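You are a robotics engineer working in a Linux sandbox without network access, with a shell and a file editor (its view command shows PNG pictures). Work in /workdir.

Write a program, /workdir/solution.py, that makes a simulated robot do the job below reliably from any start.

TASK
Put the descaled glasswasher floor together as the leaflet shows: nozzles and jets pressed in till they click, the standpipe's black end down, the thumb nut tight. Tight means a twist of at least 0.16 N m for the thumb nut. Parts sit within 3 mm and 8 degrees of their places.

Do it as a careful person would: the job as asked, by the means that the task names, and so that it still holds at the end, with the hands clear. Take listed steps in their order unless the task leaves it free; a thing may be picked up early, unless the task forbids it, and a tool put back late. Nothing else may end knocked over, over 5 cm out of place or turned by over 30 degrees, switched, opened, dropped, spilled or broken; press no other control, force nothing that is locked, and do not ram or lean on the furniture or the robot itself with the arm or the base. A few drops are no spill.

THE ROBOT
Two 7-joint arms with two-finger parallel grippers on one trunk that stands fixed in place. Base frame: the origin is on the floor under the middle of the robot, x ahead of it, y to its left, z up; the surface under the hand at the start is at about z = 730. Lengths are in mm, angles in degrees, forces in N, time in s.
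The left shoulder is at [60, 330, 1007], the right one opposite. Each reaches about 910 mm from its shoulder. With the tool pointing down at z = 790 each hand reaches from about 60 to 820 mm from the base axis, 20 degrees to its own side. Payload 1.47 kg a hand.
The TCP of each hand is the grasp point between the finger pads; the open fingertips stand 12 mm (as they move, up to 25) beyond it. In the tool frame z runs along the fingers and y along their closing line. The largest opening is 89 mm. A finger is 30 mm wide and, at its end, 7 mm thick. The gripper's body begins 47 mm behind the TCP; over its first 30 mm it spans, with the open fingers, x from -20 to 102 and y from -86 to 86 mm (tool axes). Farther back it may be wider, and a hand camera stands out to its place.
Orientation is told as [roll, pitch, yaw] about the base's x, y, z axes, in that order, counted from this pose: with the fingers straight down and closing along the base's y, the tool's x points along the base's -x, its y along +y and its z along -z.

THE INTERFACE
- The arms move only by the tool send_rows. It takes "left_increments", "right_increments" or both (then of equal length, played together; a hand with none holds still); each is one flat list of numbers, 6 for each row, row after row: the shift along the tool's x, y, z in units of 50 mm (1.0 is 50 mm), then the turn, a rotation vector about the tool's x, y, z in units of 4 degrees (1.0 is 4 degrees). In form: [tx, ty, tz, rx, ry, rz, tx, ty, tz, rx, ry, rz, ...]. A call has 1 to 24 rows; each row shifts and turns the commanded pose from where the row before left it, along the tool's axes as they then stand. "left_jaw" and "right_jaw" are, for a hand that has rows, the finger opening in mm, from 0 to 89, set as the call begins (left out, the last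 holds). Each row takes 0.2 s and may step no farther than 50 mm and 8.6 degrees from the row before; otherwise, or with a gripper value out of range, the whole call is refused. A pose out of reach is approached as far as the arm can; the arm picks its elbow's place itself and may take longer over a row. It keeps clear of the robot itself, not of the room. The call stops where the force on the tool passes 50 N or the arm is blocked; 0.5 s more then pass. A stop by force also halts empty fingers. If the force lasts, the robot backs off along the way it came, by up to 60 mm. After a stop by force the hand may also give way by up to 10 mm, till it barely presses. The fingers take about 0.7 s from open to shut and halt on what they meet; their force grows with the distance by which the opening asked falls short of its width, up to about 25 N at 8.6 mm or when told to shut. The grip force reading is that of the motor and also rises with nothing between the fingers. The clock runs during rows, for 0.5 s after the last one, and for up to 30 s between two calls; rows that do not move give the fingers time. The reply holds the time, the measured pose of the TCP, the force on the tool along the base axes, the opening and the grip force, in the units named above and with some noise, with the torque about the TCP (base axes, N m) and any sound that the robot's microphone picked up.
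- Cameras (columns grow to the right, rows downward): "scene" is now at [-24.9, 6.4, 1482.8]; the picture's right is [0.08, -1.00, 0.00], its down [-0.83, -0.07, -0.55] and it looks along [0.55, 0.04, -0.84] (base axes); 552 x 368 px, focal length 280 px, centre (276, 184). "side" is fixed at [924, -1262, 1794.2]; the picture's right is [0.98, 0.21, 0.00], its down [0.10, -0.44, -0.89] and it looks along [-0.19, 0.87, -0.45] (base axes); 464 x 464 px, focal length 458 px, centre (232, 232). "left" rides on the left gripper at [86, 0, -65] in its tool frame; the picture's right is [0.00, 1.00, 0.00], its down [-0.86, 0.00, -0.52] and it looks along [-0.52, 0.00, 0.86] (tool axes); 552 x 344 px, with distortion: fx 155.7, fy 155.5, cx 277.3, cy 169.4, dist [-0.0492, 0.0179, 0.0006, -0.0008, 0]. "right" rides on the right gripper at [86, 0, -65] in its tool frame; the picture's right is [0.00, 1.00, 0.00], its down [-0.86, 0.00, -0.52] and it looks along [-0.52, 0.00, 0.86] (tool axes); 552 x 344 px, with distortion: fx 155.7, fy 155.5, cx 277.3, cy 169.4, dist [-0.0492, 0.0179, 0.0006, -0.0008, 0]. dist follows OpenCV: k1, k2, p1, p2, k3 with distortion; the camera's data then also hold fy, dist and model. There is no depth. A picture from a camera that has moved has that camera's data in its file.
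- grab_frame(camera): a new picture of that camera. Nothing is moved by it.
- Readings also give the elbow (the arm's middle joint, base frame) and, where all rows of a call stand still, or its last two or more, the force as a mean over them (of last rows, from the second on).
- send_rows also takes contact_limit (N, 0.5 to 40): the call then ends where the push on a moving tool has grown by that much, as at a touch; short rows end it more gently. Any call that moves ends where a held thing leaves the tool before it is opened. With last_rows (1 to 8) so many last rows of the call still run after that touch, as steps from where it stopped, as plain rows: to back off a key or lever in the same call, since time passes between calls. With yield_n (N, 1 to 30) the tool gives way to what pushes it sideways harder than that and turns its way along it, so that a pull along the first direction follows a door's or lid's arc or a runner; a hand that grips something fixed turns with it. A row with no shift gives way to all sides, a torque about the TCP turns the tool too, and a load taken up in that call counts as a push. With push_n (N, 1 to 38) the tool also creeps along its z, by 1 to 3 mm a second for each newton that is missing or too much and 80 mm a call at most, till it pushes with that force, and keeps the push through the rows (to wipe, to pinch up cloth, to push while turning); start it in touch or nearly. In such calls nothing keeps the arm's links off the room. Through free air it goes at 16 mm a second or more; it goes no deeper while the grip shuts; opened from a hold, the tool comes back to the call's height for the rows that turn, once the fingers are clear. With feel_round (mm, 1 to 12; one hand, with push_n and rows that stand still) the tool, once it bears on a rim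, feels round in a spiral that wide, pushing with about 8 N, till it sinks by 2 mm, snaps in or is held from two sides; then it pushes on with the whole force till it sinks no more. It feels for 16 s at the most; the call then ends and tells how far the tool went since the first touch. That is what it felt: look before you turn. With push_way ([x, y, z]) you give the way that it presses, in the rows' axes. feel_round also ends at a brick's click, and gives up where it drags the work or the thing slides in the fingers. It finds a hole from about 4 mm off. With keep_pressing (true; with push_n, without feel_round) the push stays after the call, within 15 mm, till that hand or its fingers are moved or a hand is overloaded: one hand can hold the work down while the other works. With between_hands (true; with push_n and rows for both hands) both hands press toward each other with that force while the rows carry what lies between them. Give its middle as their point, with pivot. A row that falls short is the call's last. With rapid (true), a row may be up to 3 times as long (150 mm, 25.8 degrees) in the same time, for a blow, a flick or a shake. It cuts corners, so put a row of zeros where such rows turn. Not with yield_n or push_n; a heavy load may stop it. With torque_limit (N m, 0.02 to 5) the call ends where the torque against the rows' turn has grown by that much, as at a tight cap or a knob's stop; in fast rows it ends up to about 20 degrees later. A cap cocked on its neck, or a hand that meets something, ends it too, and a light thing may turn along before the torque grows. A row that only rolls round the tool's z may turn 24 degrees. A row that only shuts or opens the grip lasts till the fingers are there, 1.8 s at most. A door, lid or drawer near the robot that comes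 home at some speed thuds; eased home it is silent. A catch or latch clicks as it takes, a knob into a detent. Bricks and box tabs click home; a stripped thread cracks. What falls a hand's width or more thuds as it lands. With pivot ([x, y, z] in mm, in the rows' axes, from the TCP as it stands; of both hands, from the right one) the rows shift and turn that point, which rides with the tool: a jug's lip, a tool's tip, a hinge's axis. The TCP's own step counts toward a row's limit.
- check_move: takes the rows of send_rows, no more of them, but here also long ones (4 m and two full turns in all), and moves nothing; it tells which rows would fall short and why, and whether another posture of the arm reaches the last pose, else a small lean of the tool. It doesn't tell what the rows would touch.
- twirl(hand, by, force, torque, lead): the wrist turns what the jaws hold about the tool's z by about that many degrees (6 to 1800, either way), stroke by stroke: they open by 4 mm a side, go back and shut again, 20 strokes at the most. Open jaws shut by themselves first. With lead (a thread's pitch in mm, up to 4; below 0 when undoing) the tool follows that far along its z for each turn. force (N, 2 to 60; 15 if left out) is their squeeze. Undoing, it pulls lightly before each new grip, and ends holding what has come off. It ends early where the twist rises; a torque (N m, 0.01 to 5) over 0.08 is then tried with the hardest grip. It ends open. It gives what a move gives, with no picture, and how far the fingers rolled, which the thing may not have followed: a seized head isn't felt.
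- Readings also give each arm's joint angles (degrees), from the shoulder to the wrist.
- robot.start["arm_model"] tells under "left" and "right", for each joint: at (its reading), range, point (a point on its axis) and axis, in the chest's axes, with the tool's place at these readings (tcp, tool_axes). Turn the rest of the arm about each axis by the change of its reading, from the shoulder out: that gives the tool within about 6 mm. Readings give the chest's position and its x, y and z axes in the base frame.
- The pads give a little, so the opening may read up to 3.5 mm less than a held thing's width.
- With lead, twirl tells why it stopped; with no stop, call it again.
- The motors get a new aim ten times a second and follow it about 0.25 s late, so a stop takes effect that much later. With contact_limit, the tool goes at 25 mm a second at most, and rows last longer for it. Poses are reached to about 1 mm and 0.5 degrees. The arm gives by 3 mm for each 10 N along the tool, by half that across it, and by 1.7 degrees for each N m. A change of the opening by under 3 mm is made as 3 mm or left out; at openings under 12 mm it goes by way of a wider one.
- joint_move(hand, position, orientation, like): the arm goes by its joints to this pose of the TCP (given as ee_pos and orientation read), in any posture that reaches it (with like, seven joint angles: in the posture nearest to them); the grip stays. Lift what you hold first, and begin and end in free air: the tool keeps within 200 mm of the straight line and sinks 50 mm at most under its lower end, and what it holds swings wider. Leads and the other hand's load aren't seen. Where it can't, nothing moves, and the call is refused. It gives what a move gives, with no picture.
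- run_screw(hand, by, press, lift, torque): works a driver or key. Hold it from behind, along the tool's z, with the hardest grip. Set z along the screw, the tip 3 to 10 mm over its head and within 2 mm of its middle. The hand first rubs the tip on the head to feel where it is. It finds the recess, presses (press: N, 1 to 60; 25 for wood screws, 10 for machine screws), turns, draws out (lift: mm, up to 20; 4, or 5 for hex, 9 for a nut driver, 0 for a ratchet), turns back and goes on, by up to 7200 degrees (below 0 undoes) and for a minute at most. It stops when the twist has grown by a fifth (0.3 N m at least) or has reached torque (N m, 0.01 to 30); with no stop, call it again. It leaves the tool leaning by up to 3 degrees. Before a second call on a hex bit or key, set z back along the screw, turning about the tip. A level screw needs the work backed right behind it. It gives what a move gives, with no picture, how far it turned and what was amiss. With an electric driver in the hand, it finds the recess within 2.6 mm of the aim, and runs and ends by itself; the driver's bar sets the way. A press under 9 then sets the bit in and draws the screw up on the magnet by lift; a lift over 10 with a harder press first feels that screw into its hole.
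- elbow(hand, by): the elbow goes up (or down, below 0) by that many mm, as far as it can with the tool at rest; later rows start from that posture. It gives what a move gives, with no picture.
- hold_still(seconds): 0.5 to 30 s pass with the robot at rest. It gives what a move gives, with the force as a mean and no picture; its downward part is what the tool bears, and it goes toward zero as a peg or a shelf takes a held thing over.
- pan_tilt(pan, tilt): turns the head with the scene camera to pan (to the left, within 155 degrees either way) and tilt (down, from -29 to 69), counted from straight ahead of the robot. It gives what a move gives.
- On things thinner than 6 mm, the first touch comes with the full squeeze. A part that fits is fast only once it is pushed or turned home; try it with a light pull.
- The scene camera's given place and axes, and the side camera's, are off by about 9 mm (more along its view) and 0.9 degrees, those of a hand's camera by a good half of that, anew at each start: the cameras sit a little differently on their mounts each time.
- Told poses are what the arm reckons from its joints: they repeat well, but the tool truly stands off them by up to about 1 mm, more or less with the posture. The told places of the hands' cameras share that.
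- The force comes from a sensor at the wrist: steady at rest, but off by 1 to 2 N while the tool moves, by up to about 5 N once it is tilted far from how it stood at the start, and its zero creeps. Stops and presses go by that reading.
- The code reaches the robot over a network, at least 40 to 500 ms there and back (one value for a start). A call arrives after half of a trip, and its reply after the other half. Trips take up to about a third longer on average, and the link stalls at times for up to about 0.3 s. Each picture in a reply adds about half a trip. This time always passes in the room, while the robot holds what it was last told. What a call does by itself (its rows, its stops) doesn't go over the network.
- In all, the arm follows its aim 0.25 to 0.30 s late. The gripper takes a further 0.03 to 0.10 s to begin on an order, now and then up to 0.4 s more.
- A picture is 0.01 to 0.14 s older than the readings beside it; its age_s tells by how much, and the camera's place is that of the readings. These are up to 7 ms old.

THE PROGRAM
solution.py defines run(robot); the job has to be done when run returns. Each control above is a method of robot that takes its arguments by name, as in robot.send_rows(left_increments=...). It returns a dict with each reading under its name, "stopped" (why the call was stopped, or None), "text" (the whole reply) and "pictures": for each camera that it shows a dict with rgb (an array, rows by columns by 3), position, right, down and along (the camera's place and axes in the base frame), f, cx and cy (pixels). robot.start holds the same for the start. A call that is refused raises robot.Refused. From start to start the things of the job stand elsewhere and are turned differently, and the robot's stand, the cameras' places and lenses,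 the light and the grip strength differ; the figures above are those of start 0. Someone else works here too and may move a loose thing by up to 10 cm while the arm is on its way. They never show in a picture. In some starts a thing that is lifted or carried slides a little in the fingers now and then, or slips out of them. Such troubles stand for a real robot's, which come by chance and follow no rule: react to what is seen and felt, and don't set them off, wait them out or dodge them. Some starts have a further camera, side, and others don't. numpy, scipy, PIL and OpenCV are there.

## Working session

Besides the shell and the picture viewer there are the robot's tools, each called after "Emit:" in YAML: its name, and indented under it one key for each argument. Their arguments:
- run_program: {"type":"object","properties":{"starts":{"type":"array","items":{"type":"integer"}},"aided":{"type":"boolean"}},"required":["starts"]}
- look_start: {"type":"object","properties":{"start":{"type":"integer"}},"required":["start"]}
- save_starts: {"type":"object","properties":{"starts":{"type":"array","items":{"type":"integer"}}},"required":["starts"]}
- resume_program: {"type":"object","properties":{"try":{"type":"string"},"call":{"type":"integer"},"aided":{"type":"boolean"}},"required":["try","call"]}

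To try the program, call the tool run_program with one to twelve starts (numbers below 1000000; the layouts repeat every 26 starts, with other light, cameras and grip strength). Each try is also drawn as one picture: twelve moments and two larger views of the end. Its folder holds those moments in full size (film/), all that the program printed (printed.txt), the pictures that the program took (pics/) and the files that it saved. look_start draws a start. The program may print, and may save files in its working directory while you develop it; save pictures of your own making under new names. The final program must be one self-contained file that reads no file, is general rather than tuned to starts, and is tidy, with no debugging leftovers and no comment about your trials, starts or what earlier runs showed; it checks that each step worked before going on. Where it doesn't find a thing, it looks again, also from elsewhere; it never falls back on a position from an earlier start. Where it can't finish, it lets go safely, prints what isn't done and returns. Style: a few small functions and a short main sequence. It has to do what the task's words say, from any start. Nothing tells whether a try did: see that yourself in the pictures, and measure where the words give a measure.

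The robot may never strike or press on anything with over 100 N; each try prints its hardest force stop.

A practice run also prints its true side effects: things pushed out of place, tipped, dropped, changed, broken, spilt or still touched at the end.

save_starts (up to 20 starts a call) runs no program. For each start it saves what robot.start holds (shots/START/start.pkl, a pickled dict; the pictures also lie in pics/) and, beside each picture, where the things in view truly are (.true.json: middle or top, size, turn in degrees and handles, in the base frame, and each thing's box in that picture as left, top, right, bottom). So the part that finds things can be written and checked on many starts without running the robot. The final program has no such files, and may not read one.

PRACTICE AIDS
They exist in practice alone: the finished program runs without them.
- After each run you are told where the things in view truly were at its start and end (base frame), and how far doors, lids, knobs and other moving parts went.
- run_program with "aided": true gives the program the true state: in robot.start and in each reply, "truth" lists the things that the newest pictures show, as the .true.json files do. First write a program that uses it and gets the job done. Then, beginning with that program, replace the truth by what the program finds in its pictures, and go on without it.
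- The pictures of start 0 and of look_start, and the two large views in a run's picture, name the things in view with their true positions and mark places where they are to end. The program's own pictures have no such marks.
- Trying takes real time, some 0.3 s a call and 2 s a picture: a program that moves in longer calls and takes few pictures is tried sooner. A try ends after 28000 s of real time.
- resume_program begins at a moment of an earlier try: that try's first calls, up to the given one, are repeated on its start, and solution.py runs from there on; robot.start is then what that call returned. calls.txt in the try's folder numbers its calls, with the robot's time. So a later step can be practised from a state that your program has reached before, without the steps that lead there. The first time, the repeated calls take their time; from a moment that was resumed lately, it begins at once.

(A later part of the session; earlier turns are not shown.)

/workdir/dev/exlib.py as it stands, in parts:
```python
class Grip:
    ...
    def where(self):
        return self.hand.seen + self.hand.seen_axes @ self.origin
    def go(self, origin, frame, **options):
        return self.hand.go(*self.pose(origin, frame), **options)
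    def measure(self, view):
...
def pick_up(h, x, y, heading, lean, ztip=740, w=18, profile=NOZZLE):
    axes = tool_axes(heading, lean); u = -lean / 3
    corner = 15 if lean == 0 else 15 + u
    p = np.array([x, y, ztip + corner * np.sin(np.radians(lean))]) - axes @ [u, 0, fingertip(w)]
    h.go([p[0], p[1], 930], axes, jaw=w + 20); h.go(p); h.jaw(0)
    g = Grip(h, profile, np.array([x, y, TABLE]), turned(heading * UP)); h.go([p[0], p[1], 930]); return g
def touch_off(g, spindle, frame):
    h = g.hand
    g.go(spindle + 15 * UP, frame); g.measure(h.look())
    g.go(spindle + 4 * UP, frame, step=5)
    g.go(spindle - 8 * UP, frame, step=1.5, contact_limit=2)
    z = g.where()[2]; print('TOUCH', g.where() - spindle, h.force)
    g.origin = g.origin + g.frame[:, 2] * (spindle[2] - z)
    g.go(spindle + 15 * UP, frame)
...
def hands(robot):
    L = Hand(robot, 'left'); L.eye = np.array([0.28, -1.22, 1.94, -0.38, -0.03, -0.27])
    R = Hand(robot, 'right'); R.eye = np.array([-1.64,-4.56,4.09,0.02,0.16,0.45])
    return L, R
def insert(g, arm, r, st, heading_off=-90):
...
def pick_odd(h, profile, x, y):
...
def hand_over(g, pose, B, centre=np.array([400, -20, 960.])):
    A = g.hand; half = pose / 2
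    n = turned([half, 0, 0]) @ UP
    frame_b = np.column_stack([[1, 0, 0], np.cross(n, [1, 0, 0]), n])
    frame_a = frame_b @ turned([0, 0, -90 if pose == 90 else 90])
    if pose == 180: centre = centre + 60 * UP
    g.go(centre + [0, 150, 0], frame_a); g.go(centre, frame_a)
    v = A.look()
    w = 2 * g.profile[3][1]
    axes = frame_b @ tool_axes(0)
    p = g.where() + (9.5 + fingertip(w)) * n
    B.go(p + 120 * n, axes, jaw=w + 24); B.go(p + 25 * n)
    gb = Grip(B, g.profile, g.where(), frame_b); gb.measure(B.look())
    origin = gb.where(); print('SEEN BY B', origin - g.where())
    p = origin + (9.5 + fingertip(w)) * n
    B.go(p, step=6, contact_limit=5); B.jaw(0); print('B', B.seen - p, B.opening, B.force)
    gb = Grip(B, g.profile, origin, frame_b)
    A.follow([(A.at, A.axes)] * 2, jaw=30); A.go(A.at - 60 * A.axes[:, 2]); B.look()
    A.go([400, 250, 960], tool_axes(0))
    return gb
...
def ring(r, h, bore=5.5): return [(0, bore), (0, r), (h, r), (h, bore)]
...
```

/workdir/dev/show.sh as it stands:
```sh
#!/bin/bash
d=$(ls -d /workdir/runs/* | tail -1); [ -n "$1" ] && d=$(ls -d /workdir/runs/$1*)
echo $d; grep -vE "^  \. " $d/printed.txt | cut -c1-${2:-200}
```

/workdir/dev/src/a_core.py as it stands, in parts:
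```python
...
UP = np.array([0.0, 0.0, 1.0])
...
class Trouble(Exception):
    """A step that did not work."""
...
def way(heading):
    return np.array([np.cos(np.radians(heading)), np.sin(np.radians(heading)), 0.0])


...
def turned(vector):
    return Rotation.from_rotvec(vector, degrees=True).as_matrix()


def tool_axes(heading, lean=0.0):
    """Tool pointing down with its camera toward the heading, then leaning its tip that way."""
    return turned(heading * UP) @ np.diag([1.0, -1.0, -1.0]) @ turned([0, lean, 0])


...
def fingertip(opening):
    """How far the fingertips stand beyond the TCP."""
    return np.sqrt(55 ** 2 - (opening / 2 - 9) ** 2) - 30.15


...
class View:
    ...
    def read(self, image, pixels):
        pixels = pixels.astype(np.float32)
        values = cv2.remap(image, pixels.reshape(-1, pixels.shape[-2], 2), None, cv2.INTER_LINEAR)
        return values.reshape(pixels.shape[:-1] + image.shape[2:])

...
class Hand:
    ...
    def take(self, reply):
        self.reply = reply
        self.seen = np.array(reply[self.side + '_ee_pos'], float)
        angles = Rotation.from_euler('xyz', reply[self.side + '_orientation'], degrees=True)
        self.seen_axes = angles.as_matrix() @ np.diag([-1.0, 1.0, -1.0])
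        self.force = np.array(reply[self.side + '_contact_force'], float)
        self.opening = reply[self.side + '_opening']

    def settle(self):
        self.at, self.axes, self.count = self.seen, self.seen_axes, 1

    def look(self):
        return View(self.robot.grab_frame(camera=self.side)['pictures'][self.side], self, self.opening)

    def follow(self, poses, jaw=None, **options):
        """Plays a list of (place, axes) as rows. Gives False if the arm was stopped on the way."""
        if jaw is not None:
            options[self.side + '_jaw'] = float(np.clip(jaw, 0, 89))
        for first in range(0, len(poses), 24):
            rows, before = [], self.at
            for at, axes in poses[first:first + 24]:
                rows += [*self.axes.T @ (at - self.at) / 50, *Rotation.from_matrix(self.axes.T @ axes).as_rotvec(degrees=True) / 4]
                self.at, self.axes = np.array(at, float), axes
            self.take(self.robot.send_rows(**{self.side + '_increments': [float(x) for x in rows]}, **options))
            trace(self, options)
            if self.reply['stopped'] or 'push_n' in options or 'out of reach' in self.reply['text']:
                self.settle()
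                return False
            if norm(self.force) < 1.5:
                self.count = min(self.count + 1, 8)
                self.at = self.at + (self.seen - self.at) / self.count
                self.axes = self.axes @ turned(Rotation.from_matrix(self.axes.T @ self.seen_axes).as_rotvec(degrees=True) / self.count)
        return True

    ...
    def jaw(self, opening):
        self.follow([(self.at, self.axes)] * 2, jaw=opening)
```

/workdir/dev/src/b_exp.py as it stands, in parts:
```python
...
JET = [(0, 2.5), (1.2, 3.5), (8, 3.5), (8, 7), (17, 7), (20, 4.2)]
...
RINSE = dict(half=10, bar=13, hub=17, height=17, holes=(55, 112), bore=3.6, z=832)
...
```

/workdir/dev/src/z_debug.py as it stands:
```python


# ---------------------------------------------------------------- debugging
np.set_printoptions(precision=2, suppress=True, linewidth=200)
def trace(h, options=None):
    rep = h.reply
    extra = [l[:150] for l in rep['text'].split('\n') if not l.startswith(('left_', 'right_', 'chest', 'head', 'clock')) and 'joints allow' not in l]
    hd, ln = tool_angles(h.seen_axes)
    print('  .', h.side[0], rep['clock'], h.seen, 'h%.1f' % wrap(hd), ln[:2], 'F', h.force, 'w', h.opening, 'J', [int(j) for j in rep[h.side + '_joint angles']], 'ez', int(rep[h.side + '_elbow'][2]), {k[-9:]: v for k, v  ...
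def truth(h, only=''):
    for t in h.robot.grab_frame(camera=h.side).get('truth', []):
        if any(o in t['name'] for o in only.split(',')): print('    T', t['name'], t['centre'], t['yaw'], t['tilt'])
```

```bash
cd /workdir; dev/show.sh
```

```text
/workdir/runs/020_start0
HELD [-1.13  0.44 -0.2 ] 1.0 [-1.52  0.36 27.49]
PUT [ 0.62  0.29 49.8 ] [0.4 0.  0.7] stopped in row 3 (right hand): the force on the tool changed by as much as was asked; the commanded pose now lies on the row's line, as far along as the tool got
[480.55 343.11   0.79  -1.5 ] 0.8681793813504443
HELD [-0.01 -0.06  0.15] 0.71 [42.05  0.   27.9 ]
PUT [0.44 0.47 0.02] [ 0.7  0.3 -0.3] None
    T wash arm [465.0, 49.0, 809.0] -85.0 0
    T spacer [465.0, 49.0, 825.0] 21.0 0
    T rinse arm [466.0, 50.0, 840.0] 0.0 0
LOOSE [(36, 90, [652.5, 241.0, 242.0]), (37, 90, [652.5, 241.0, 242.2]), (51, 90, [652.7, 240.5, 229.1]), (75, 90, [651.6, 238.7, 76.9]), (77, 90, [651.1, 238.9, 57.0]), (82, 0, [651.8, 238.1, 0.0])]
LOOSE fit 90 [652.6  240.98 241.81  -0.1 ] 0.8484116671343443
ODD [0.56 0.51 0.23] 6.9
HELD [-3.83  0.33 -0.04] 0.63 [-3.23 -1.1  58.67]
SEEN BY B [-3.83  0.23  0.23]
B [ 0.55 -0.14 -0.31] 14.1 [0.6 0.3 2.4]
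HELD [ 1.41 -0.35  0.69] 0.54 [ 0.91  0.04 34.19]
TOUCH [-42.5  -76.66  75.83] [0.8 0.2 0.7]
HELD [ 1.56 -0.19 -0.1 ] 0.27 [  2.57   0.23 110.02]
AIM [462.4   49.2   10.48  -6.23] 0.16 [352.26  28.84 845.  ]
P -112 0 [-59.94  40.5   28.15]
P     0 [-53.97  32.86  22.91] [1.05 0.72 2.4 ]
P     1 [-46.25  26.72  17.79] [ 0.79 -0.15  1.  ]
P     2 [-37.05  22.96  12.55] [1.08 1.43 1.8 ]
P     3 [-31.53  19.16   8.7 ] [1.78 0.28 1.2 ]
P     4 [-25.56  15.65   4.04] [-27.    26.65  19.5 ]
P  press 0 [-26.88  13.92   3.46] [-9.92 28.28 22.3 ] False
HELD [-0.09 -0.91 -0.94] 0.45 [  2.48   1.15 110.02]
AIM [463.26  49.25  15.32  -0.49] 0.14 [355.23  19.66 845.  ]
P -112 0.8 [-1.75  1.53  7.19]
P     0 [-3.19 -0.31  3.09] [2.01 2.04 9.8 ]
P     1 [-2.36 -0.14  3.11] [-0.37  0.93  9.  ]
P     2 [-2.36 -0.14  3.11] [-0.24  1.    8.9 ]
P     3 [-1.89 -0.01  2.62] [-1.68  0.67  8.4 ]
P     4 [-1.73 -0.16  2.52] [-1.91  1.35  8.4 ]
P     5 [ 1.43 -0.08 -1.74] [-1.21 -2.16  2.5 ]
P     6 [ 2.11  0.11 -1.62] [-1.97 -2.26  2.1 ]
P     7 [ 2.46  0.22 -1.52] [-2.82 -2.34  1.8 ]
P  press 0 [ 1.96 -0.06 -1.62] [-1.91 -1.66  2.1 ] False
P  press 1 [ 1.78 -0.21 -2.02] [-1.57 -1.95  2.9 ] False
P  press 2 [ 1.3  -0.13 -2.61] [-0.76 -1.66  4.5 ] False
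P  press 3 [ 1.15 -0.3  -2.91] [-0.2 -1.5  5.2] False
P  press 4 [ 0.86 -0.46 -3.08] [-0.03 -2.38  6.  ] False
P  press 5 [ 0.77 -0.74 -3.55] [-0.49 -2.56  7.2 ] False
P  press 6 [ 0.47 -1.07 -4.35] [ 0.95 -1.82  8.8 ] False
P  press 7 [ 0.64 -1.05 -4.53] [ 0.1  -3.03  9.  ] False
P  press 8 [ 0.41 -1.02 -5.  ] [-0.19 -2.96 10.5 ] False
P  press 9 [ 0.58 -0.8  -5.59] [-1.05 -2.31 11.3 ] False
P  press 10 [ 0.03 -0.78 -6.36] [ 0.3  -1.95 13.7 ] False
P  press 11 [ 0.11 -0.49 -6.66] [-0.27 -1.38 14.3 ] False
P  press 12 [ 0.08 -0.21 -6.95] [ 0.57 -0.57 15.6 ] False
P  press 13 [ 0.01 -0.32 -7.42] [ 0.25  0.14 16.8 ] False
P  press 14 [-0.5  -0.33 -7.61] [-0.15  0.97 17.4 ] False
P  press 15 [-0.5   0.04 -8.09] [-0.45  1.78 18.9 ] False
HELD [-1.5  -2.49  0.95] 0.32 [  0.96   3.63 110.02]
AIM [463.78  48.84  13.43   0.6 ] 0.16 [354.84  22.84 845.  ]
P -112 -0.8 [-0.88  1.8   3.22]
P     0 [-2.17 -0.15 -1.17] [ 1.44 -0.45  9.5 ]
P     1 [-1.9   0.07 -1.25] [-1.35 -0.91  8.4 ]
P     2 [-1.66  0.17 -1.33] [-2.49 -0.54  9.  ]
P     3 [-0.89  0.68 -1.07] [-3.84 -1.45  7.5 ]
P     4 [-0.7   0.68 -0.99] [-3.41 -1.35  7.6 ]
P     5 [-0.26  0.74 -1.37] [-5.04 -0.85  8.5 ]
P     6 [-0.23  0.79 -1.45] [-5.37 -0.98  8.3 ]
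P     7 [ 1.32  0.87 -1.47] [-5.81 -1.49  7.1 ]
P     8 [ 1.32  0.87 -1.47] [-5.9  -1.88  7.1 ]
P     9 [ 2.6   0.67 -1.87] [-6.16 -2.13  7.  ]
P     10 [ 2.99  0.58 -1.97] [-6.28 -2.2   6.8 ]
P     11 [  9.16  -1.07 -11.21] [ -7.4  -10.78  -9.2 ]
P  press 0 [  7.59  -1.34 -10.74] [ -3.79 -11.12  -8.2 ] False
P  press 1 [  6.65  -1.88 -11.33] [ -1.57 -10.01  -6.4 ] False
P  press 2 [  6.48  -1.75 -11.53] [ -1.22 -10.71  -5.7 ] False
P  press 3 [  6.15  -2.12 -11.91] [ -0.54 -10.87  -4.6 ] False
P  press 4 [  5.83  -2.15 -12.91] [ -0.03 -10.89  -3.3 ] False
P  press 5 [  6.53  -1.39 -13.91] [ -1.27 -10.9   -4.6 ] False
P  press 6 [  6.5   -1.07 -15.71] [ -1.48 -11.37  -4.1 ] False
P  press 7 [  5.83  -1.37 -16.2 ] [ -0.85 -10.9   -3.1 ] False
P  press 8 [  5.52  -1.65 -16.78] [ -0.34 -11.74  -1.5 ] False
P  press 9 [  5.93  -1.63 -17.18] [ -1.04 -11.27  -1.4 ] False
P  press 10 [  5.23  -2.04 -17.86] [  0.63 -11.15   0.  ] False
P  press 11 [  5.69  -1.84 -18.16] [ -0.43 -12.13   0.6 ] False
P  press 12 [  5.7   -2.08 -18.84] [ -0.72 -12.47   1.2 ] False
P  press 13 [  5.92  -2.44 -19.84] [ -0.45 -12.64   1.9 ] False
P  press 14 [  5.56  -2.3  -20.42] [  0.28 -13.02   2.8 ] False
P  press 15 [  5.34  -2.4  -20.91] [  0.38 -13.05   4.1 ] False
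HELD [ 0.81 -4.61 -1.18] 0.4 [  1.76   8.25 110.02]
AIM [462.34  49.1   25.21  -2.61] 0.15 [361.01   1.4  845.  ]
P -112 0 [-2.12 -1.11  1.21]
P     0 [-4.65 -2.72 -3.39] [2.   0.72 9.8 ]
P     1 [-2.13 -2.21 -4.95] [2.58 0.55 8.  ]
P     2 [ 1.41 -1.3  -7.78] [2.94 0.61 4.2 ]
P     3 [ 1.8  -1.24 -7.86] [ 2.11 -0.22  3.6 ]
P     4 [ 1.85 -1.15 -8.36] [ 1.62 -0.32  3.2 ]
P     5 [ 3.11 -0.41 -8.94] [0.13 0.27 1.5 ]
P     6 [ 3.26 -0.5  -9.36] [-0.01  0.22  1.7 ]
P     7 [  4.52  -0.65 -10.26] [-0.05  0.13  0.  ]
P  press 0 [  4.39  -0.7  -10.06] [ 0.22  0.01 -0.2 ] False
P  press 1 [  4.09  -0.18 -10.33] [-0.14  0.18  0.4 ] False
P  press 2 [  5.23  -0.31 -11.84] [0.71 0.33 1.1 ] False
P  press 3 [  5.53  -0.2  -12.01] [ 0.3  -1.25  2.2 ] False
P  press 4 [  5.7    0.16 -12.61] [-0.38 -1.04  3.5 ] False
P  press 5 [  5.2   -0.03 -12.99] [ 0.64 -0.52  5.6 ] False
P  press 6 [  5.22   0.03 -13.46] [ 0.43 -0.97  6.8 ] False
P  press 7 [  4.86  -0.11 -13.83] [ 0.64 -0.75  8.4 ] False
P  press 8 [  5.05  -0.05 -13.68] [-0.42 -1.13  8.2 ] False
P  press 9 [  5.18  -0.09 -14.15] [-0.73 -1.31  9.8 ] False
P  press 10 [  5.    -0.22 -14.25] [-0.37 -1.26 10.5 ] False
P  press 11 [  4.5   -0.39 -14.93] [ 0.52 -1.02 12.  ] False
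P  press 12 [  4.35  -0.32 -15.3 ] [ 0.54 -1.91 13.8 ] False
P  press 13 [  4.48  -0.53 -15.47] [-0.5  -1.53 15.  ] False
P  press 14 [  4.15  -0.57 -15.84] [-0.06 -1.3  16.6 ] False
P  press 15 [  4.06  -0.65 -16.21] [ 0.37 -2.5  17.9 ] False
```

```bash
cd /workdir; grep -E "^  \. " runs/020_start0/printed.txt | sed -n 17,48p | cut -c1-330; ls runs/020_start0/pics/*.png | tr '\n' ' '
```

```text
  . l 472.0 [422.6  49.6 859.7] h0.1 [ 0.2 -0.3] F [ 0.7  0.3 -0.3] w 20.1 J [-67, -29, 100, 126, 36, 53, 11] ez 1257 {'act_limit': 6} 
  . l 473.4 [422.6  49.7 859.7] h0.1 [ 0.2 -0.3] F [0.8 0.3 0.2] w 32.4 J [-67, -29, 100, 126, 36, 53, 11] ez 1257 {'left_jaw': 32.1} 
  . l 474.6 [421.9  49.6 939.8] h0.1 [ 0.1 -0.4] F [ 0.5  0.4 -0.1] w 32.4 J [-55, -26, 84, 121, 28, 64, 16] ez 1272  
  . l 477.1 [399.4 300.6 950. ] h0.0 [-0.3  0. ] F [0.6 0.2 0.3] w 32.4 J [-44, -33, 43, 142, 24, 66, -16] ez 1272  
  . l 479.9 [652.  242.3 900.8] h-8.3 [ 0.18 -0.13] F [0.6 0.4 0.3] w 59.7 J [-28, 37, 49, 89, -30, 67, 18] ez 1217 {'left_jaw': 60.0} 
  . l 482.1 [597.1 249.3 839.7] h-8.4 [ -2.89 -19.59] F [1.  0.4 0.1] w 59.7 J [-42, 23, 49, 126, -42, 22, 31] ez 1263  
  . l 485.5 [648.1 267.  834.8] h-78.6 [-0.2  -0.04] F [0.6 0.3 0.4] w 59.7 J [-37, 47, 57, 93, -43, 63, -46] ez 1182  
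  . l 491.5 [661.9 257.1 797. ] h61.7 [-0.04  0.14] F [0.7 0.3 0.5] w 22.5 J [-17, 42, 30, 92, -25, 53, 83] ez 1195 {'left_jaw': 23.0} 
  . l 493.9 [662.  258.  756.3] h61.6 [0.05 0.09] F [0.7 0.2 0.1] w 22.5 J [-17, 46, 29, 92, -28, 49, 85] ez 1176 {'act_limit': 8} 
  . l 495.5 [661.9 257.8 756.3] h61.6 [-0.04  0.14] F [0.6 0.3 0.2] w 6.9 J [-17, 46, 29, 92, -28, 49, 85] ez 1176 {'left_jaw': 0.0} 
  . l 497.1 [660.6 256.4 899.5] h61.7 [-0.04  0.14] F [ 0.8  0.4 -0.6] w 6.9 J [-19, 34, 35, 87, -20, 65, 81] ez 1225  
  . l 503.0 [453.4 149.  933.9] h-59.1 [106.16  -0.65] F [ 1.6  0.9 -3.7] w 6.9 J [34, 59, 25, 80, -69, 147, 2] ez 1116  ['stops so far: 1, the hardest at 50 N', 'stopped in row 24 (left hand): the force on the tool passed its limit at 50 N (the readings are from after the stop); the commanded pose is now the me']
  . l 505.1 [422.2  31.1 960. ] h-65.7 [127.47  15.62] F [ 2.4  1.4 -1.6] w 6.9 J [55, 81, 7, 50, -94, 164, -54] ez 997  ['the left wrist leant on something, up to 44 N', 'hardest press of base, trunk or arm so far: 43 N', 'stops so far: 2, the hardest at 50 N', 'stopped in row 7 (left hand): the force on the tool passed its lim
  . r 508.8 [ 418.3  -69.4 1087.3] h0.2 [44.9   0.16] F [ 0.7  0.  -0.2] w 36.3 J [72, -31, -44, 131, 22, 51, 16] ez 1276 {'right_jaw': 38.0} ['hardest press of base, trunk or arm so far: 43 N', 'stops so far: 2, the hardest at 50 N']
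  . r 510.4 [ 418.1   -1.5 1020. ] h0.3 [44.8   0.23] F [ 0.6 -0.4  0.2] w 36.3 J [85, -21, -51, 134, 34, 37, 9] ez 1291  ['hardest press of base, trunk or arm so far: 43 N', 'stops so far: 2, the hardest at 50 N']
  . r 512.6 [ 415.1   15.8 1002.3] h0.2 [44.8   0.16] F [ 0.3 -0.9  0.4] w 36.3 J [89, -17, -53, 134, 39, 35, 5] ez 1295 {'act_limit': 5} ['hardest press of base, trunk or arm so far: 43 N', 'stops so far: 2, the hardest at 50 N']
  . r 514.2 [ 415.2   16.2 1003.1] h0.2 [45.    0.08] F [0.6 0.3 2.4] w 14.1 J [89, -18, -53, 135, 39, 34, 5] ez 1295 {'right_jaw': 0.0} ['hardest press of base, trunk or arm so far: 43 N', 'stops so far: 2, the hardest at 50 N']
  . l 515.9 [422.   31.5 960.1] h-65.9 [127.23  15.35] F [ 3.   1.2 -3.4] w 30.0 J [55, 81, 7, 50, -94, 164, -53] ez 998 {'left_jaw': 30.0} ['hardest press of base, trunk or arm so far: 43 N', 'stops so far: 2, the hardest at 50 N']
  . l 517.1 [429.   15.8 956.2] h-60.0 [125.49  20.98] F [ 3.   2.4 -3. ] w 30.0 J [58, 92, 0, 32, -102, 161, -69] ez 941  ['left hand out of reach, approached as far as the arm can: row 2 (row 2: the arm is stretched; short by 26.0 mm and 0.0 degrees)', 'hardest press of base, trunk or arm so far: 43 N', 'stops so far: 3, the h
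  . l 519.9 [428.8  12.  959.6] h-62.4 [124.61  17.3 ] F [ 2.1  1.4 -5.7] w 30.0 J [76, 103, -73, 37, -35, 138, -79] ez 922  ['the left wrist leant on something, up to 39 N', 'hardest press of base, trunk or arm so far: 43 N', 'stops so far: 4, the hardest at 50 N', 'stopped in row 1 (left hand): the arm was blocked (hand on the
  . r 523.6 [411.7 -38.8 979.4] h67.3 [11.27 -1.07] F [-5.4 -9.2 16.8] w 14.1 J [84, -11, -45, 126, 0, 54, -28] ez 1300  ['the left wrist leant on something, up to 96 N', 'hardest press of base, trunk or arm so far: 77 N', 'stops so far: 5, the hardest at 50 N', 'stopped in row 13 (left hand): the arm was blocked (hand on the ot
  . r 525.2 [415.2 -36.5 981.5] h68.9 [8.87 0.2 ] F [-0.6  1.3  5.3] w 14.1 J [84, -8, -45, 122, 1, 58, -30] ez 1302  ['the left wrist leant on something, up to 74 N', 'hardest press of base, trunk or arm so far: 77 N', 'stops so far: 6, the hardest at 50 N', 'stopped in row 2 (left hand): the arm was blocked (hand on the other 
  . r 526.4 [417.5 -35.5 980.3] h70.1 [6.3  1.22] F [-3.9 -2.6  6.8] w 14.1 J [84, -5, -46, 119, 2, 61, -32] ez 1302  ['the left wrist leant on something, up to 74 N', 'hardest press of base, trunk or arm so far: 77 N', 'stops so far: 7, the hardest at 53 N', 'stopped in row 2 (left hand): the force on the tool passed its limit 
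  . r 528.5 [421.6 -33.1 977.6] h71.0 [5.11 1.62] F [ 1.4 -2.   1.8] w 14.1 J [84, -3, -46, 118, 3, 62, -34] ez 1301  ['the left wrist leant on something, up to 74 N', 'hardest press of base, trunk or arm so far: 77 N', 'stops so far: 8, the hardest at 53 N', 'stopped in row 4 (left hand): the arm was blocked (hand on the other 
  . r 530.0 [422.5 -31.3 977.8] h71.5 [5.19 1.63] F [0.8 0.2 0.7] w 14.1 J [84, -2, -46, 117, 3, 62, -35] ez 1300 {'act_limit': 2} ['hardest press of base, trunk or arm so far: 77 N', 'stops so far: 8, the hardest at 53 N', "stopped in row 3 (right hand): the force on the tool changed by as much as was asked (hand on the other a
  . r 531.4 [441.2  -5.1 977.2] h80.8 [0.22 3.21] F [0.2 2.  0.6] w 14.1 J [81, 10, -44, 105, 9, 69, -47] ez 1289  ['the left wrist leant on something, up to 46 N', 'hardest press of base, trunk or arm so far: 77 N', 'stops so far: 9, the hardest at 59 N', 'stopped in row 3 (right hand): the force on the tool passed its limit at
  . r 532.7 [425.   -2.8 988.5] h81.8 [-1.88 -3.97] F [ 3.  -1.   5.2] w 14.1 J [83, 2, -41, 111, -2, 64, -38] ez 1297  ['hardest press of base, trunk or arm so far: 77 N', 'stops so far: 10, the hardest at 72 N', 'stopped in row 3 (right hand): the force on the tool passed its limit at 72 N (the readings are from after the stop
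  . r 534.0 [415.1  -3.6 985.5] h83.6 [-1.23 -6.5 ] F [6.1 3.3 1.4] w 14.1 J [82, -1, -37, 116, -7, 61, -35] ez 1301  ['hardest press of base, trunk or arm so far: 77 N', 'stops so far: 11, the hardest at 72 N', 'stopped in row 2 (right hand): the force on the tool passed its limit at 68 N (the readings are from after the stop) 
  . r 536.8 [405.5  -2.1 982.4] h90.1 [-0.29 -6.7 ] F [4.6 0.1 1. ] w 14.1 J [81, -3, -35, 118, -8, 59, -40] ez 1302  ['hardest press of base, trunk or arm so far: 77 N', 'stops so far: 12, the hardest at 72 N', 'stopped in row 7 (right hand): the force on the tool passed its limit at 55 N (the readings are from after the stop) 
  . r 541.4 [398.3   2.  977.1] h93.6 [ 0.92 -6.76] F [ 3.7 -0.8  3.4] w 14.1 J [81, -4, -34, 120, -7, 57, -42] ez 1301  ['hardest press of base, trunk or arm so far: 77 N', 'stops so far: 13, the hardest at 72 N', 'stopped in row 19 (right hand): the force on the tool passed its limit at 51 N (the readings are from after the st
  . r 542.7 [390.    5.9 972. ] h96.1 [ 1.31 -6.6 ] F [3.8 0.1 2. ] w 14.1 J [80, -4, -32, 121, -7, 56, -44] ez 1303  ['hardest press of base, trunk or arm so far: 77 N', 'stops so far: 14, the hardest at 72 N', 'stopped in row 2 (right hand): the force on the tool passed its limit at 57 N (the readings are from after the stop) 
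  . r 544.1 [382.4   8.2 967. ] h96.8 [ 1.16 -5.5 ] F [ 3.8 -1.5  2.8] w 14.1 J [79, -4, -31, 122, -6, 57, -45] ez 1302  ['hardest press of base, trunk or arm so far: 77 N', 'stops so far: 15, the hardest at 72 N', 'stopped in row 2 (right hand): the force on the tool passed its limit at 61 N (the readings are from after the sto
runs/020_start0/pics/323_left.png runs/020_start0/pics/325_right.png runs/020_start0/pics/332_right.png runs/020_start0/pics/339_left.png runs/020_start0/pics/345_left.png runs/020_start0/pics/350_left.png runs/020_start0/pics/354_left.png runs/020_start0/pics/356_left.png runs/020_start0/pics/364_left.png runs/020_start0/pics/367_right.png runs/020_start0/pics/372_right.png runs/020_start0/pics/378_right.png runs/020_start0/pics/384_right.png runs/020_start0/pics/395_right.png runs/020_start0/pics/424_right.png runs/020_start0/pics/457_right.png 
```

```bash
cd /workdir/dev; sed -i 's/turned(\[0, 0, -90 if pose == 90 else 90\])/turned([0, 0, 90])/' exlib.py; python - <<'E'
s=open('src/a_core.py').read()
s=s.replace("""            if self.reply['stopped'] or 'push_n' in options or 'out of reach' in self.reply['text']:
                self.settle()
                return False
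""","""            if self.reply['stopped'] or 'push_n' in options or 'out of reach' in self.reply['text']:
                self.settle()
                if not {'contact_limit', 'push_n'} & set(options):
                    raise Trouble(self.reply['stopped'] or 'out of reach')
                return False
""")
open('src/a_core.py','w').write(s)
E
grep -n "47[0-9]\.[0-9] s" ../runs/020_start0/calls.txt; cat > ex16.py <<'E'
def run(robot):
    L, R = hands(robot)
    st = dict(ang=0); spindle = np.array([464.35, 49.3, 868])
    for xy, r in (((653, 241), -112), ((318, 456), 55)):
        g, pose = pick_odd(L, JET, *xy)
        g = hand_over(g, pose, R)
        f = turned(90 * UP)
        g.go([400, -50, 900], f); g.go(spindle + 22 * UP, f)
        touch_off(g, spindle, f)
        if not insert(g, RINSE, r, st, 90): return
        truth(R, 'jet,arm'); R.go([350, -350, 950], tool_axes(0))
E
cat src/a_core.py src/b_exp.py src/z_debug.py exlib.py ex16.py > ../solution.py
```

```text
301:301 472.0 s send_rows
302:302 473.4 s send_rows
303:303 474.6 s send_rows
304:304 474.9 s grab_frame
305:305 477.1 s send_rows
306:306 479.9 s send_rows
```

Emit:
resume_program:
  try: "020_start0"
  call: 305
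  aided: true

```text
start 0: the program crashed; ended at 599 s after 85 calls; force stops 0; side effects: none; picture: runs/021_start0/film.png
truly, at the start (base frame, mm): glasswasher floor middle [465.0, 50.0, 799.0], turned -90.0 degrees; filter cup middle [341.0, -155.0, 750.0], turned -20.0 degrees; strainer lid middle [313.0, -319.0, 741.0], turned 163.0 degrees; filter cup middle [644.0, -157.0, 750.0], turned -60.0 degrees; strainer lid middle [592.0, -375.0, 741.0], turned 153.0 degrees; standpipe middle [507.0, -170.0, 759.0], turned 11.0 degrees; bearing bush middle [663.0, -34.0, 737.0], turned 78.0 degrees; wash arm middle [472.0, 266.0, 739.0], turned -3.0 degrees; spacer middle [399.0, -237.0, 737.0], turned 19.0 degrees; rinse arm middle [482.0, 343.0, 738.0], turned 1.0 degrees; thrust washer middle [622.0, -298.0, 734.0], turned -62.0 degrees; wash nozzle middle [440.0, 533.0, 740.0], turned 162.0 degrees; wash nozzle middle [619.0, 470.0, 740.0], turned 173.0 degrees; wash nozzle middle [310.0, 503.0, 740.0], turned -26.0 degrees; wash nozzle middle [597.0, 524.0, 740.0], turned -41.0 degrees; rinse jet middle [314.0, 362.0, 737.0], turned -102.0 degrees
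truly, at the end (base frame, mm): glasswasher floor middle [465.0, 50.0, 799.0], turned -90.0 degrees; filter cup middle [379.0, 150.0, 757.0], turned -19.0 degrees; strainer lid middle [379.0, 150.0, 781.0], turned 163.0 degrees; filter cup middle [380.0, -51.0, 757.0], turned -60.0 degrees; strainer lid middle [379.0, -51.0, 781.0], turned 155.0 degrees; standpipe middle [550.0, -40.0, 766.0], turned 12.0 degrees; bearing bush middle [465.0, 50.0, 792.0], turned 74.0 degrees; wash arm middle [465.0, 50.0, 809.0], turned -85.0 degrees; spacer middle [466.0, 50.0, 825.0], turned 23.0 degrees; rinse arm middle [466.0, 50.0, 840.0], turned 5.0 degrees; thrust washer middle [622.0, -298.0, 734.0], turned -62.0 degrees; wash nozzle middle [454.0, 164.0, 816.0], turned 167.0 degrees; wash nozzle middle [471.0, -10.0, 816.0], turned -63.0 degrees; wash nozzle middle [460.0, 109.0, 816.0], turned -51.0 degrees; wash nozzle middle [476.0, -65.0, 816.0], turned -55.0 degrees; rinse jet middle [314.0, 362.0, 737.0], turned -102.0 degrees
 ] False
  . r 582.3 [351.9  37.9 859.8] h94.1 [ 0.53 -3.27] F [ 0.8  0.1 13.3] w 14.1 J [103, 11, -52, 128, 9, 42, -48] ez 1288  
P  press 14 [ -1.12   2.58 -20.04] [-0.79  0.16 12.9 ] False
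  . r 583.4 [352.   37.7 859. ] h94.1 [ 0.53 -3.27] F [ 0.2  0.3 14. ] w 14.1 J [103, 11, -52, 128, 9, 42, -48] ez 1287  ['heard: snap']
P  press 15 [ -1.2    2.79 -20.84] [-0.21 -0.08 13.6 ] True
  . r 586.4 [352.1  38.  871.6] h94.1 [ 0.09 -2.6 ] F [-1.7 -0.5  0. ] w 14.1 J [103, 9, -52, 126, 8, 45, -48] ez 1289  
P  up [-0.9   2.74 -8.26] [ 1.75  0.57 -0.4 ]
  . r 587.8 [352.9  37.9 871.6] h94.1 [ 0.12 -3.1 ] F [ 0.3  0.1 -0.3] w 23.7 J [103, 9, -52, 127, 7, 45, -47] ez 1290 {'right_jaw': 24.1} 
  . r 589.0 [352.6  37.9 940.6] h94.1 [ 0.22 -3.09] F [0.  0.5 0.4] w 23.7 J [105, 0, -52, 121, -2, 56, -40] ez 1299  
    T wash arm [465.0, 50.0, 809.0] -85.0 0
    T rinse arm [466.0, 50.0, 840.0] 5.0 0
    T rinse jet [354.0, 39.0, 847.0] -178.0 0
  . r 593.1 [ 351.6 -350.3  949.8] h0.4 [0.2 0.2] F [-0.2  0.2 -0.1] w 23.7 J [49, -50, -44, 148, -33, 75, 26] ez 1222  
  . l 595.1 [317.9 457.  900.4] h25.7 [-0.04  0.09] F [1.2 0.3 0. ] w 60.0 J [-48, -34, 22, 157, 15, 56, -12] ez 1275 {'left_jaw': 60.0} 
  . l 598.4 [272.4 433.9 846.1] h26.0 [  7.98 -16.36] F [ 1.3  1.  -0.7] w 60.0 J [18, -103, -68, 181, -80, 90, 44] ez 957  ['left hand out of reach, approached as far as the arm can: row 3 (row 3: joint 4 at its end (1 is at the shoulder); short by 8.0 mm and 2.0 degrees)']
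Traceback (most recent call last):
  File "solution.py", line 509, in run
    g, pose = pick_odd(L, JET, *xy)
              ~~~~~~~~^^^^^^^^^^^^^
  File "solution.py", line 462, in pick_odd
    views = [look_at(h, x, y, hd, 20, 190), look_at(h, x, y, hd - 70, 0, 170)]
             ~~~~~~~^^^^^^^^^^^^^^^^^^^^^^
  File "solution.py", line 458, in look_at
    h.go(at, axes); return h.look()
    ~~~~^^^^^^^^^^
  File "solution.py", line 225, in go
    return self.follow(self.path(np.array(at, float), self.axes if axes is None else axes, step), **options)
           ~~~~~~~~~~~^^^^^^^^^^^^^^^^^^^^^^^^^^^^^^^^^^^^^^^^^^^^^^^^^^^^^^^^^^^^^^^^^^^^^^^^^^^^^^^^^^^^^^
  File "solution.py", line 206, in follow
    raise Trouble(self.reply['stopped'] or 'out of reach')
<run_path>.Trouble: out of reach
```

```bash
cd /workdir; dev/show.sh;  grep -E "^  \. " runs/021_start0/printed.txt | sed -n 8,22p | cut -c1-230;
```

```text
/workdir/runs/021_start0
LOOSE [(35, 90, [652.2, 240.9, 242.8]), (35, 90, [652.2, 241.0, 242.7]), (41, 90, [652.3, 240.7, 235.1]), (73, 90, [651.3, 238.6, 75.5]), (75, 90, [650.9, 238.8, 59.7]), (83, 0, [651.6, 237.9, 0.0])]
LOOSE fit 90 [652.41 240.85 242.33  -0.05] 0.88544066600893
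ODD [ 0.6  -0.14  0.53] 6.9
HELD [-0.27 -0.32  0.02] 0.77 [ 0.27 -0.34 60.07]
SEEN BY B [-0.27 -0.23 -0.23]
B [ 0.03 -0.13 -0.  ] 14.1 [0.4 0.  0.8]
HELD [ 0.42 -0.04 -0.29] 0.7 [ 0.47  0.07 34.4 ]
TOUCH [0.2  0.01 0.5 ] [ 0.  -0.1  1. ]
HELD [-0.5   0.18 -0.27] 0.75 [-0.03 -0.11 34.9 ]
AIM [465.05  49.22   0.06  -0.05] 0.92 [353.05  49.09 845.  ]
P -112 0 [-3.89 -0.53  1.13]
P     0 [-3.49  0.4  -7.87] [ 0.9 -0.   2.7]
P     1 [-2.65  0.61 -7.76] [-1.7  0.6  2.4]
P     2 [ 0.11  1.06 -9.67] [-0.4 -0.1 -0.1]
P  press 0 [-0.29  0.76 -9.17] [-0.1  0.1  0. ] False
P  press 1 [-0.39  0.96 -9.87] [-0.1 -0.3  0.1] False
P  press 2 [ -0.68   2.16 -11.27] [0.5 0.1 0.1] False
P  press 3 [  0.46   2.07 -12.16] [-0.2 -0.2 -0.1] False
P  press 4 [  0.46   1.87 -13.96] [-0.5 -0.4  0.6] False
P  press 5 [  0.56   2.61 -14.36] [ 0.1 -0.2  1.4] False
P  press 6 [  0.26   2.21 -15.16] [0.2 0.1 3.6] False
P  press 7 [  0.2    2.65 -15.36] [-0.7  0.   4.1] False
P  press 8 [  0.3    2.45 -15.96] [-0.2  0.1  4.9] False
P  press 9 [  0.13   2.19 -17.46] [-0.5 -0.2  5.3] False
P  press 10 [ -0.07   2.39 -17.66] [ 0.1 -0.1  6.5] False
P  press 11 [ -0.07   2.69 -17.96] [ 0.5 -0.3  7.3] False
P  press 12 [ -0.03   2.62 -18.76] [-0.7 -0.3  8.4] False
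P  press 13 [ -0.03   2.66 -19.16] [-0.4 -0.1 10. ] False
P  press 14 [ -0.03   2.36 -19.66] [ 0.4 -0.  11.6] False
P  press 15 [ -0.03   2.66 -19.86] [ 0.6 -0.1 12.4] False
HELD [-0.07 -0.18 -0.26] 0.93 [-0.1   0.07 34.9 ]
AIM [464.35  49.04   4.31   0.07] 0.95 [352.66  40.63 845.  ]
P -112 0.8 [-4.01  0.82  2.04]
P     0 [-3.61  0.83 -8.16] [-0.19  0.11  1.6 ]
P     1 [-2.36  0.94 -8.26] [-1.81 -0.06  2.4 ]
P     2 [-0.4   1.46 -9.46] [-0.09  0.11  0.  ]
P  press 0 [-0.97  1.3  -8.96] [-0.2   0.02  0.1 ] False
P  press 1 [-0.78  1.18 -9.96] [-0.49  0.14 -0.1 ] False
P  press 2 [ -0.9    2.29 -10.86] [ 0.18 -0.21 -0.1 ] False
P  press 3 [ -0.2    2.24 -12.86] [-0.51 -0.16  0.2 ] False
P  press 4 [ -0.2    2.24 -13.96] [-0.81 -0.14  0.2 ] False
P  press 5 [ -0.46   2.99 -14.85] [-2.91  0.02  1.6 ] False
P  press 6 [ -0.34   2.68 -15.95] [-0.72 -0.25  3.5 ] False
P  press 7 [ -0.42   2.99 -16.45] [-0.41 -0.07  4.  ] False
P  press 8 [ -0.59   2.9  -17.05] [-2.39  0.18  4.3 ] False
P  press 9 [ -0.6    3.24 -17.75] [-0.38  0.33  5.8 ] False
P  press 10 [ -0.73   2.85 -18.35] [0.13 0.39 7.7 ] False
P  press 11 [ -0.66   3.18 -18.55] [-0.99  0.17  8.1 ] False
P  press 12 [ -1.05   2.51 -19.05] [ 1.23  0.31 10.2 ] False
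P  press 13 [ -1.03   2.14 -19.45] [ 0.12  0.29 11.5 ] False
P  press 14 [ -1.12   2.58 -20.04] [-0.79  0.16 12.9 ] False
P  press 15 [ -1.2    2.79 -20.84] [-0.21 -0.08 13.6 ] True
P  up [-0.9   2.74 -8.26] [ 1.75  0.57 -0.4 ]
    T wash arm [465.0, 50.0, 809.0] -85.0 0
    T rinse arm [466.0, 50.0, 840.0] 5.0 0
    T rinse jet [354.0, 39.0, 847.0] -178.0 0
Traceback (most recent call last):
  File "solution.py", line 509, in run
    g, pose = pick_odd(L, JET, *xy)
              ~~~~~~~~^^^^^^^^^^^^^
  File "solution.py", line 462, in pick_odd
    views = [look_at(h, x, y, hd, 20, 190), look_at(h, x, y, hd - 70, 0, 170)]
             ~~~~~~~^^^^^^^^^^^^^^^^^^^^^^
  File "solution.py", line 458, in look_at
    h.go(at, axes); return h.look()
    ~~~~^^^^^^^^^^
  File "solution.py", line 225, in go
    return self.follow(self.path(np.array(at, float), self.axes if axes is None else axes, step), **options)
           ~~~~~~~~~~~^^^^^^^^^^^^^^^^^^^^^^^^^^^^^^^^^^^^^^^^^^^^^^^^^^^^^^^^^^^^^^^^^^^^^^^^^^^^^^^^^^^^^^
  File "solution.py", line 206, in follow
    raise Trouble(self.reply['stopped'] or 'out of reach')
<run_path>.Trouble: out of reach
  . l 503.7 [400.9 150.6 968. ] h89.6 [-45.1   -0.23] F [ 1.   0.3 -0.2] w 6.9 J [-38, -26, 38, 144, 64, 76, 57] ez 1288  
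  . l 505.3 [399.8  -0.7 967.4] h89.9 [-45.    -0.07] F [ 1.   0.3 -0.1] w 6.9 J [-33, -22, 58, 137, 76, 60, 70] ez 1289  
  . r 508.9 [ 398.5 -130.7 1068.3] h-0.0 [45.2   0.08] F [ 0.6 -0.5  0.1] w 36.3 J [66, -42, -45, 139, 14, 53, 17] ez 1248 {'right_jaw': 38.0} 
  . r 510.3 [ 399.   -63.7 1001.6] h-0.0 [45.1   0.31] F [ 0.7 -0.8  0.3] w 36.3 J [78, -33, -50, 144, 23, 37, 11] ez 1270  
  . r 512.6 [398.4 -45.5 983.8] h0.0 [45.1   0.24] F [0.6 0.  0.3] w 36.3 J [83, -30, -53, 145, 27, 33, 8] ez 1275 {'act_limit': 5} 
  . r 514.2 [399.  -45.3 983.7] h-0.1 [45.2   0.16] F [0.4 0.  0.8] w 14.1 J [83, -30, -53, 145, 27, 33, 8] ez 1276 {'right_jaw': 0.0} 
  . l 515.6 [399.7  -0.1 968.4] h89.9 [-45.    -0.07] F [1.  0.1 0. ] w 30.0 J [-33, -22, 58, 137, 76, 60, 71] ez 1289 {'left_jaw': 30.0} 
  . l 516.8 [ 400.1   41.8 1010.2] h89.9 [-45.    -0.32] F [ 1.  -0.1  0. ] w 30.0 J [-32, -29, 47, 137, 71, 71, 72] ez 1279  
  . l 521.1 [400.4 250.8 960.2] h-0.2 [0.  0.1] F [0.9 0.3 0.2] w 30.0 J [-33, -31, 41, 139, 21, 66, -6] ez 1279  
  . r 524.9 [399.8 -49.9 934.2] h90.0 [-0.2  0.2] F [0.2 0.1 0.1] w 14.1 J [94, -5, -53, 126, -5, 57, -46] ez 1301  
  . r 526.4 [464.   49.8 924. ] h89.9 [-0.1  0.2] F [ 0.3 -0.3  0.5] w 14.1 J [83, 25, -47, 99, 20, 64, -60] ez 1257  
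  . r 527.4 [464.   49.5 917.6] h89.9 [-0.1  0.2] F [0.1 0.4 0. ] w 14.1 J [83, 25, -47, 100, 20, 63, -60] ez 1256  
  . r 529.3 [464.3  49.  905.9] h89.9 [-0.1  0.2] F [0.2 0.1 0. ] w 14.1 J [84, 27, -48, 101, 22, 62, -61] ez 1251  
  . r 530.9 [464.6  48.9 902.9] h89.9 [-0.1  0.2] F [ 0.  -0.1  1. ] w 14.1 J [84, 27, -48, 101, 22, 61, -61] ez 1251 {'act_limit': 2} ["stopped in row 4 (right hand): the force on the tool changed by as much as was asked; the com
  . r 531.9 [463.6  48.8 918. ] h89.9 [-0.1  0.2] F [0.3 0.3 0.1] w 14.1 J [84, 25, -48, 100, 21, 63, -61] ez 1255  
```

```bash
cd /workdir/dev; grep -n "59[0-9]\.[0-9] s" ../runs/021_start0/calls.txt; cat > ex17.py <<'E'
def run(robot):
    L, R = hands(robot)
    s = np.array([464.35, 49.3, 868])
    def seat(g, z, off=(0, 0, 0)):
        g.go(s + 20 * UP, np.eye(3)); g.measure(R.look())
        g.go(s + off + 3 * UP, np.eye(3), step=8)
        if not g.go(np.r_[s[:2], z] + off, np.eye(3), step=2, contact_limit=4):
            print('STOP', g.where() - s, R.force)
            R.follow([(R.at, R.axes)] * 2, push_n=8, feel_round=3); print('FEEL', g.where() - s, R.force, R.reply['text'].split('\n')[-1])
    g = pick_up(R, 621.4, -298.6, 0, 0, 732, 29, ring(14.5, 8))
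    g.go([464, -50, 890], np.eye(3))
    seat(g, 850, np.array([1.5, 0, 0])); g.go(np.r_[g.where()[:2], 850], np.eye(3), step=2, contact_limit=4); print(g.where() - s)
    R.jaw(42); R.go(R.at + 50 * UP); truth(R, 'washer,arm')
    g = pick_up(R, 360.4, -411.6, 0, 0, 734, 32, ring(16, 16, 5.2)); print(R.opening)
    g.go([464, -50, 890], np.eye(3))
    seat(g, 858); truth(R, 'nut,arm')
    for k in range(4):
        rep = robot.twirl(hand='right', by=1800, force=15, torque=0.25, lead=1.5); R.take(rep); R.settle(); trace(R)
        print([l for l in rep['text'].split('\n') if not l.startswith(('left_', 'chest', 'head'))], [k for k in rep if not k.startswith(('left_', 'right_'))])
        truth(R, 'nut,arm,washer')
        if 'torque' in rep['text'].split('\n')[-1]: break
    R.jaw(60); R.go(R.at + 50 * UP); truth(R, 'nut,arm,washer')
    R.jaw(0)
    for name, z, r, a0, a1 in (('rinse', 836, 85, 185 + 25, 185 - 10), ('wash', 804, 88, -85 + 25, -85 - 5)):
        p = np.r_[s[:2], z + fingertip(0)]
        R.go(p + r * way(a0) + 80 * UP, tool_axes(a0 + 180)); R.go(p + r * way(a0))
        R.follow([(p + r * way(a), tool_axes(a + 180)) for a in np.linspace(a0, a1 + 12, 12)], contact_limit=6); truth(R, 'arm,nut')
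        R.go(R.at + 80 * UP)
E
cat src/a_core.py src/b_exp.py src/z_debug.py exlib.py ex17.py > ../solution.py
```

```text
388:388 593.1 s send_rows
389:389 595.1 s send_rows
390:390 598.4 s send_rows
```

Emit:
resume_program:
  try: "021_start0"
  call: 388
  aided: true

```text
start 0: the program ran to its end; ended at 832 s after 49 calls; force stops 0; side effects: none; picture: runs/022_start0/film.png
truly, at the start (base frame, mm): glasswasher floor middle [465.0, 50.0, 799.0], turned -90.0 degrees; filter cup middle [341.0, -155.0, 750.0], turned -20.0 degrees; strainer lid middle [313.0, -319.0, 741.0], turned 163.0 degrees; filter cup middle [644.0, -157.0, 750.0], turned -60.0 degrees; strainer lid middle [592.0, -375.0, 741.0], turned 153.0 degrees; standpipe middle [507.0, -170.0, 759.0], turned 11.0 degrees; bearing bush middle [663.0, -34.0, 737.0], turned 78.0 degrees; wash arm middle [472.0, 266.0, 739.0], turned -3.0 degrees; spacer middle [399.0, -237.0, 737.0], turned 19.0 degrees; rinse arm middle [482.0, 343.0, 738.0], turned 1.0 degrees; thrust washer middle [622.0, -298.0, 734.0], turned -62.0 degrees; wash nozzle middle [440.0, 533.0, 740.0], turned 162.0 degrees; wash nozzle middle [619.0, 470.0, 740.0], turned 173.0 degrees; wash nozzle middle [310.0, 503.0, 740.0], turned -26.0 degrees; wash nozzle middle [597.0, 524.0, 740.0], turned -41.0 degrees; rinse jet middle [314.0, 362.0, 737.0], turned -102.0 degrees
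truly, at the end (base frame, mm): glasswasher floor middle [465.0, 50.0, 799.0], turned -90.0 degrees; filter cup middle [379.0, 150.0, 757.0], turned -19.0 degrees; strainer lid middle [379.0, 150.0, 781.0], turned 163.0 degrees; filter cup middle [380.0, -51.0, 757.0], turned -60.0 degrees; strainer lid middle [380.0, -51.0, 781.0], turned 155.0 degrees; standpipe middle [550.0, -40.0, 766.0], turned 12.0 degrees; wash arm middle [465.0, 49.0, 809.0], turned -97.0 degrees; spacer middle [465.0, 49.0, 825.0], turned 10.0 degrees; rinse arm middle [465.0, 49.0, 840.0], turned -18.0 degrees; thrust washer middle [465.0, 50.0, 853.0], turned -86.0 degrees; wash nozzle middle [479.0, 164.0, 816.0], turned 154.0 degrees; wash nozzle middle [458.0, -10.0, 816.0], turned -75.0 degrees; wash nozzle middle [472.0, 109.0, 816.0], turned -63.0 degrees; wash nozzle middle [451.0, -65.0, 816.0], turned -67.0 degrees; rinse jet middle [314.0, 362.0, 737.0], turned -102.0 degrees; rinse jet middle [358.0, 84.0, 847.0], turned 158.0 degrees
4, -0.6, -122.1]', 'right_contact_force: [0.2, -0.1, 0.0]', 'right_mean force: [0.13, -0.01, 0.02]', 'right_ft_torque: [0.01, 0.03, -0.01]', 'right_opening: 47.1', 'right_grasp_force: 0.0', 'right_joint angles: [165.3, -54.8, -100.2, 99.0, -55.2, 76.9, 18.8]', 'right_elbow: [309.9, -342.1, 1168.0]', 'fingers rolled: 259.0', 'strokes: 4', 'stopped: the twist at the wrist rose to the torque asked for'] ['stopped', 'text', 'clock', 'chest position', 'chest axes', 'head pan, tilt', 'fingers rolled', 'strokes', 'truth', 'pictures']
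    T glasswasher floor [465.0, 50.0, 799.0] -90.0 0
    T wash arm [465.0, 50.0, 809.0] -85.0 0
    T rinse arm [466.0, 50.0, 840.0] 5.0 0
    T thrust washer [465.0, 50.0, 853.0] -62.0 0
  . r 809.4 [464.7  50.2 883.2] h57.9 [-0.3   0.66] F [0.2 0.  0.1] w 60.3 J [165, -54, -100, 99, -55, 76, 18] ez 1168 {'right_jaw': 60.0} 
  . r 810.6 [464.5  50.  933. ] h57.9 [-0.3   0.66] F [0.5 0.1 0.1] w 60.3 J [164, -51, -96, 95, -51, 81, 17] ez 1184  
    T glasswasher floor [465.0, 50.0, 799.0] -90.0 0
    T wash arm [465.0, 50.0, 809.0] -85.0 0
    T rinse arm [466.0, 50.0, 840.0] 5.0 0
    T thrust washer [465.0, 50.0, 853.0] -62.0 0
  . r 812.7 [464.6  50.  933.1] h58.3 [-0.3   0.66] F [ 0.3  0.1 -0.1] w 0.0 J [165, -51, -96, 95, -51, 81, 16] ez 1184 {'right_jaw': 0.0} 
  . r 814.7 [390.3   6.  940.3] h30.0 [0.04 0.14] F [0.5 0.2 0.2] w 0.0 J [146, -42, -84, 116, -44, 74, 48] ez 1226  
  . r 816.0 [390.9   6.6 860.1] h30.1 [-0.01  0.22] F [ 0.5 -0.1  0.3] w 0.0 J [151, -45, -95, 121, -51, 65, 51] ez 1207  
  . r 819.2 [381.   38.8 860.2] h7.1 [-0.21  0.07] F [ 0.6 -0.7 -0.2] w 0.0 J [159, -41, -101, 118, -47, 62, 74] ez 1220 {'act_limit': 6} 
    T wash arm [465.0, 50.0, 809.0] -85.0 0
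    T rinse arm [465.0, 49.0, 841.0] -7.0 0
  . r 820.9 [380.3  38.7 940.7] h7.1 [ 0.11 -0.09] F [ 0.6 -0.1  0.3] w 0.0 J [153, -38, -90, 113, -40, 71, 71] ez 1237  
  . r 825.1 [508.7 -26.6 907.9] h120.1 [0.04 0.14] F [-0.1  0.2  0. ] w 0.0 J [152, -62, -89, 100, -62, 85, -48] ez 1144  
  . r 826.5 [508.7 -26.1 828.4] h120.0 [0.09 0.05] F [ 0.5 -0.2  0.1] w 0.0 J [152, -67, -96, 104, -69, 79, -45] ez 1113  
  . r 829.7 [483.4 -36.7 828.1] h102.2 [-0.06 -0.22] F [ 0.4 -0.2  0.3] w 0.0 J [148, -64, -95, 111, -67, 76, -25] ez 1129 {'act_limit': 6} 
    T wash arm [465.0, 49.0, 809.0] -97.0 0
    T rinse arm [465.0, 49.0, 840.0] -18.0 0
  . r 831.5 [483.6 -36.5 908. ] h102.2 [0.1  0.02] F [ 0.1 -0.3  0.1] w 0.0 J [147, -60, -87, 107, -60, 83, -28] ez 1154
```

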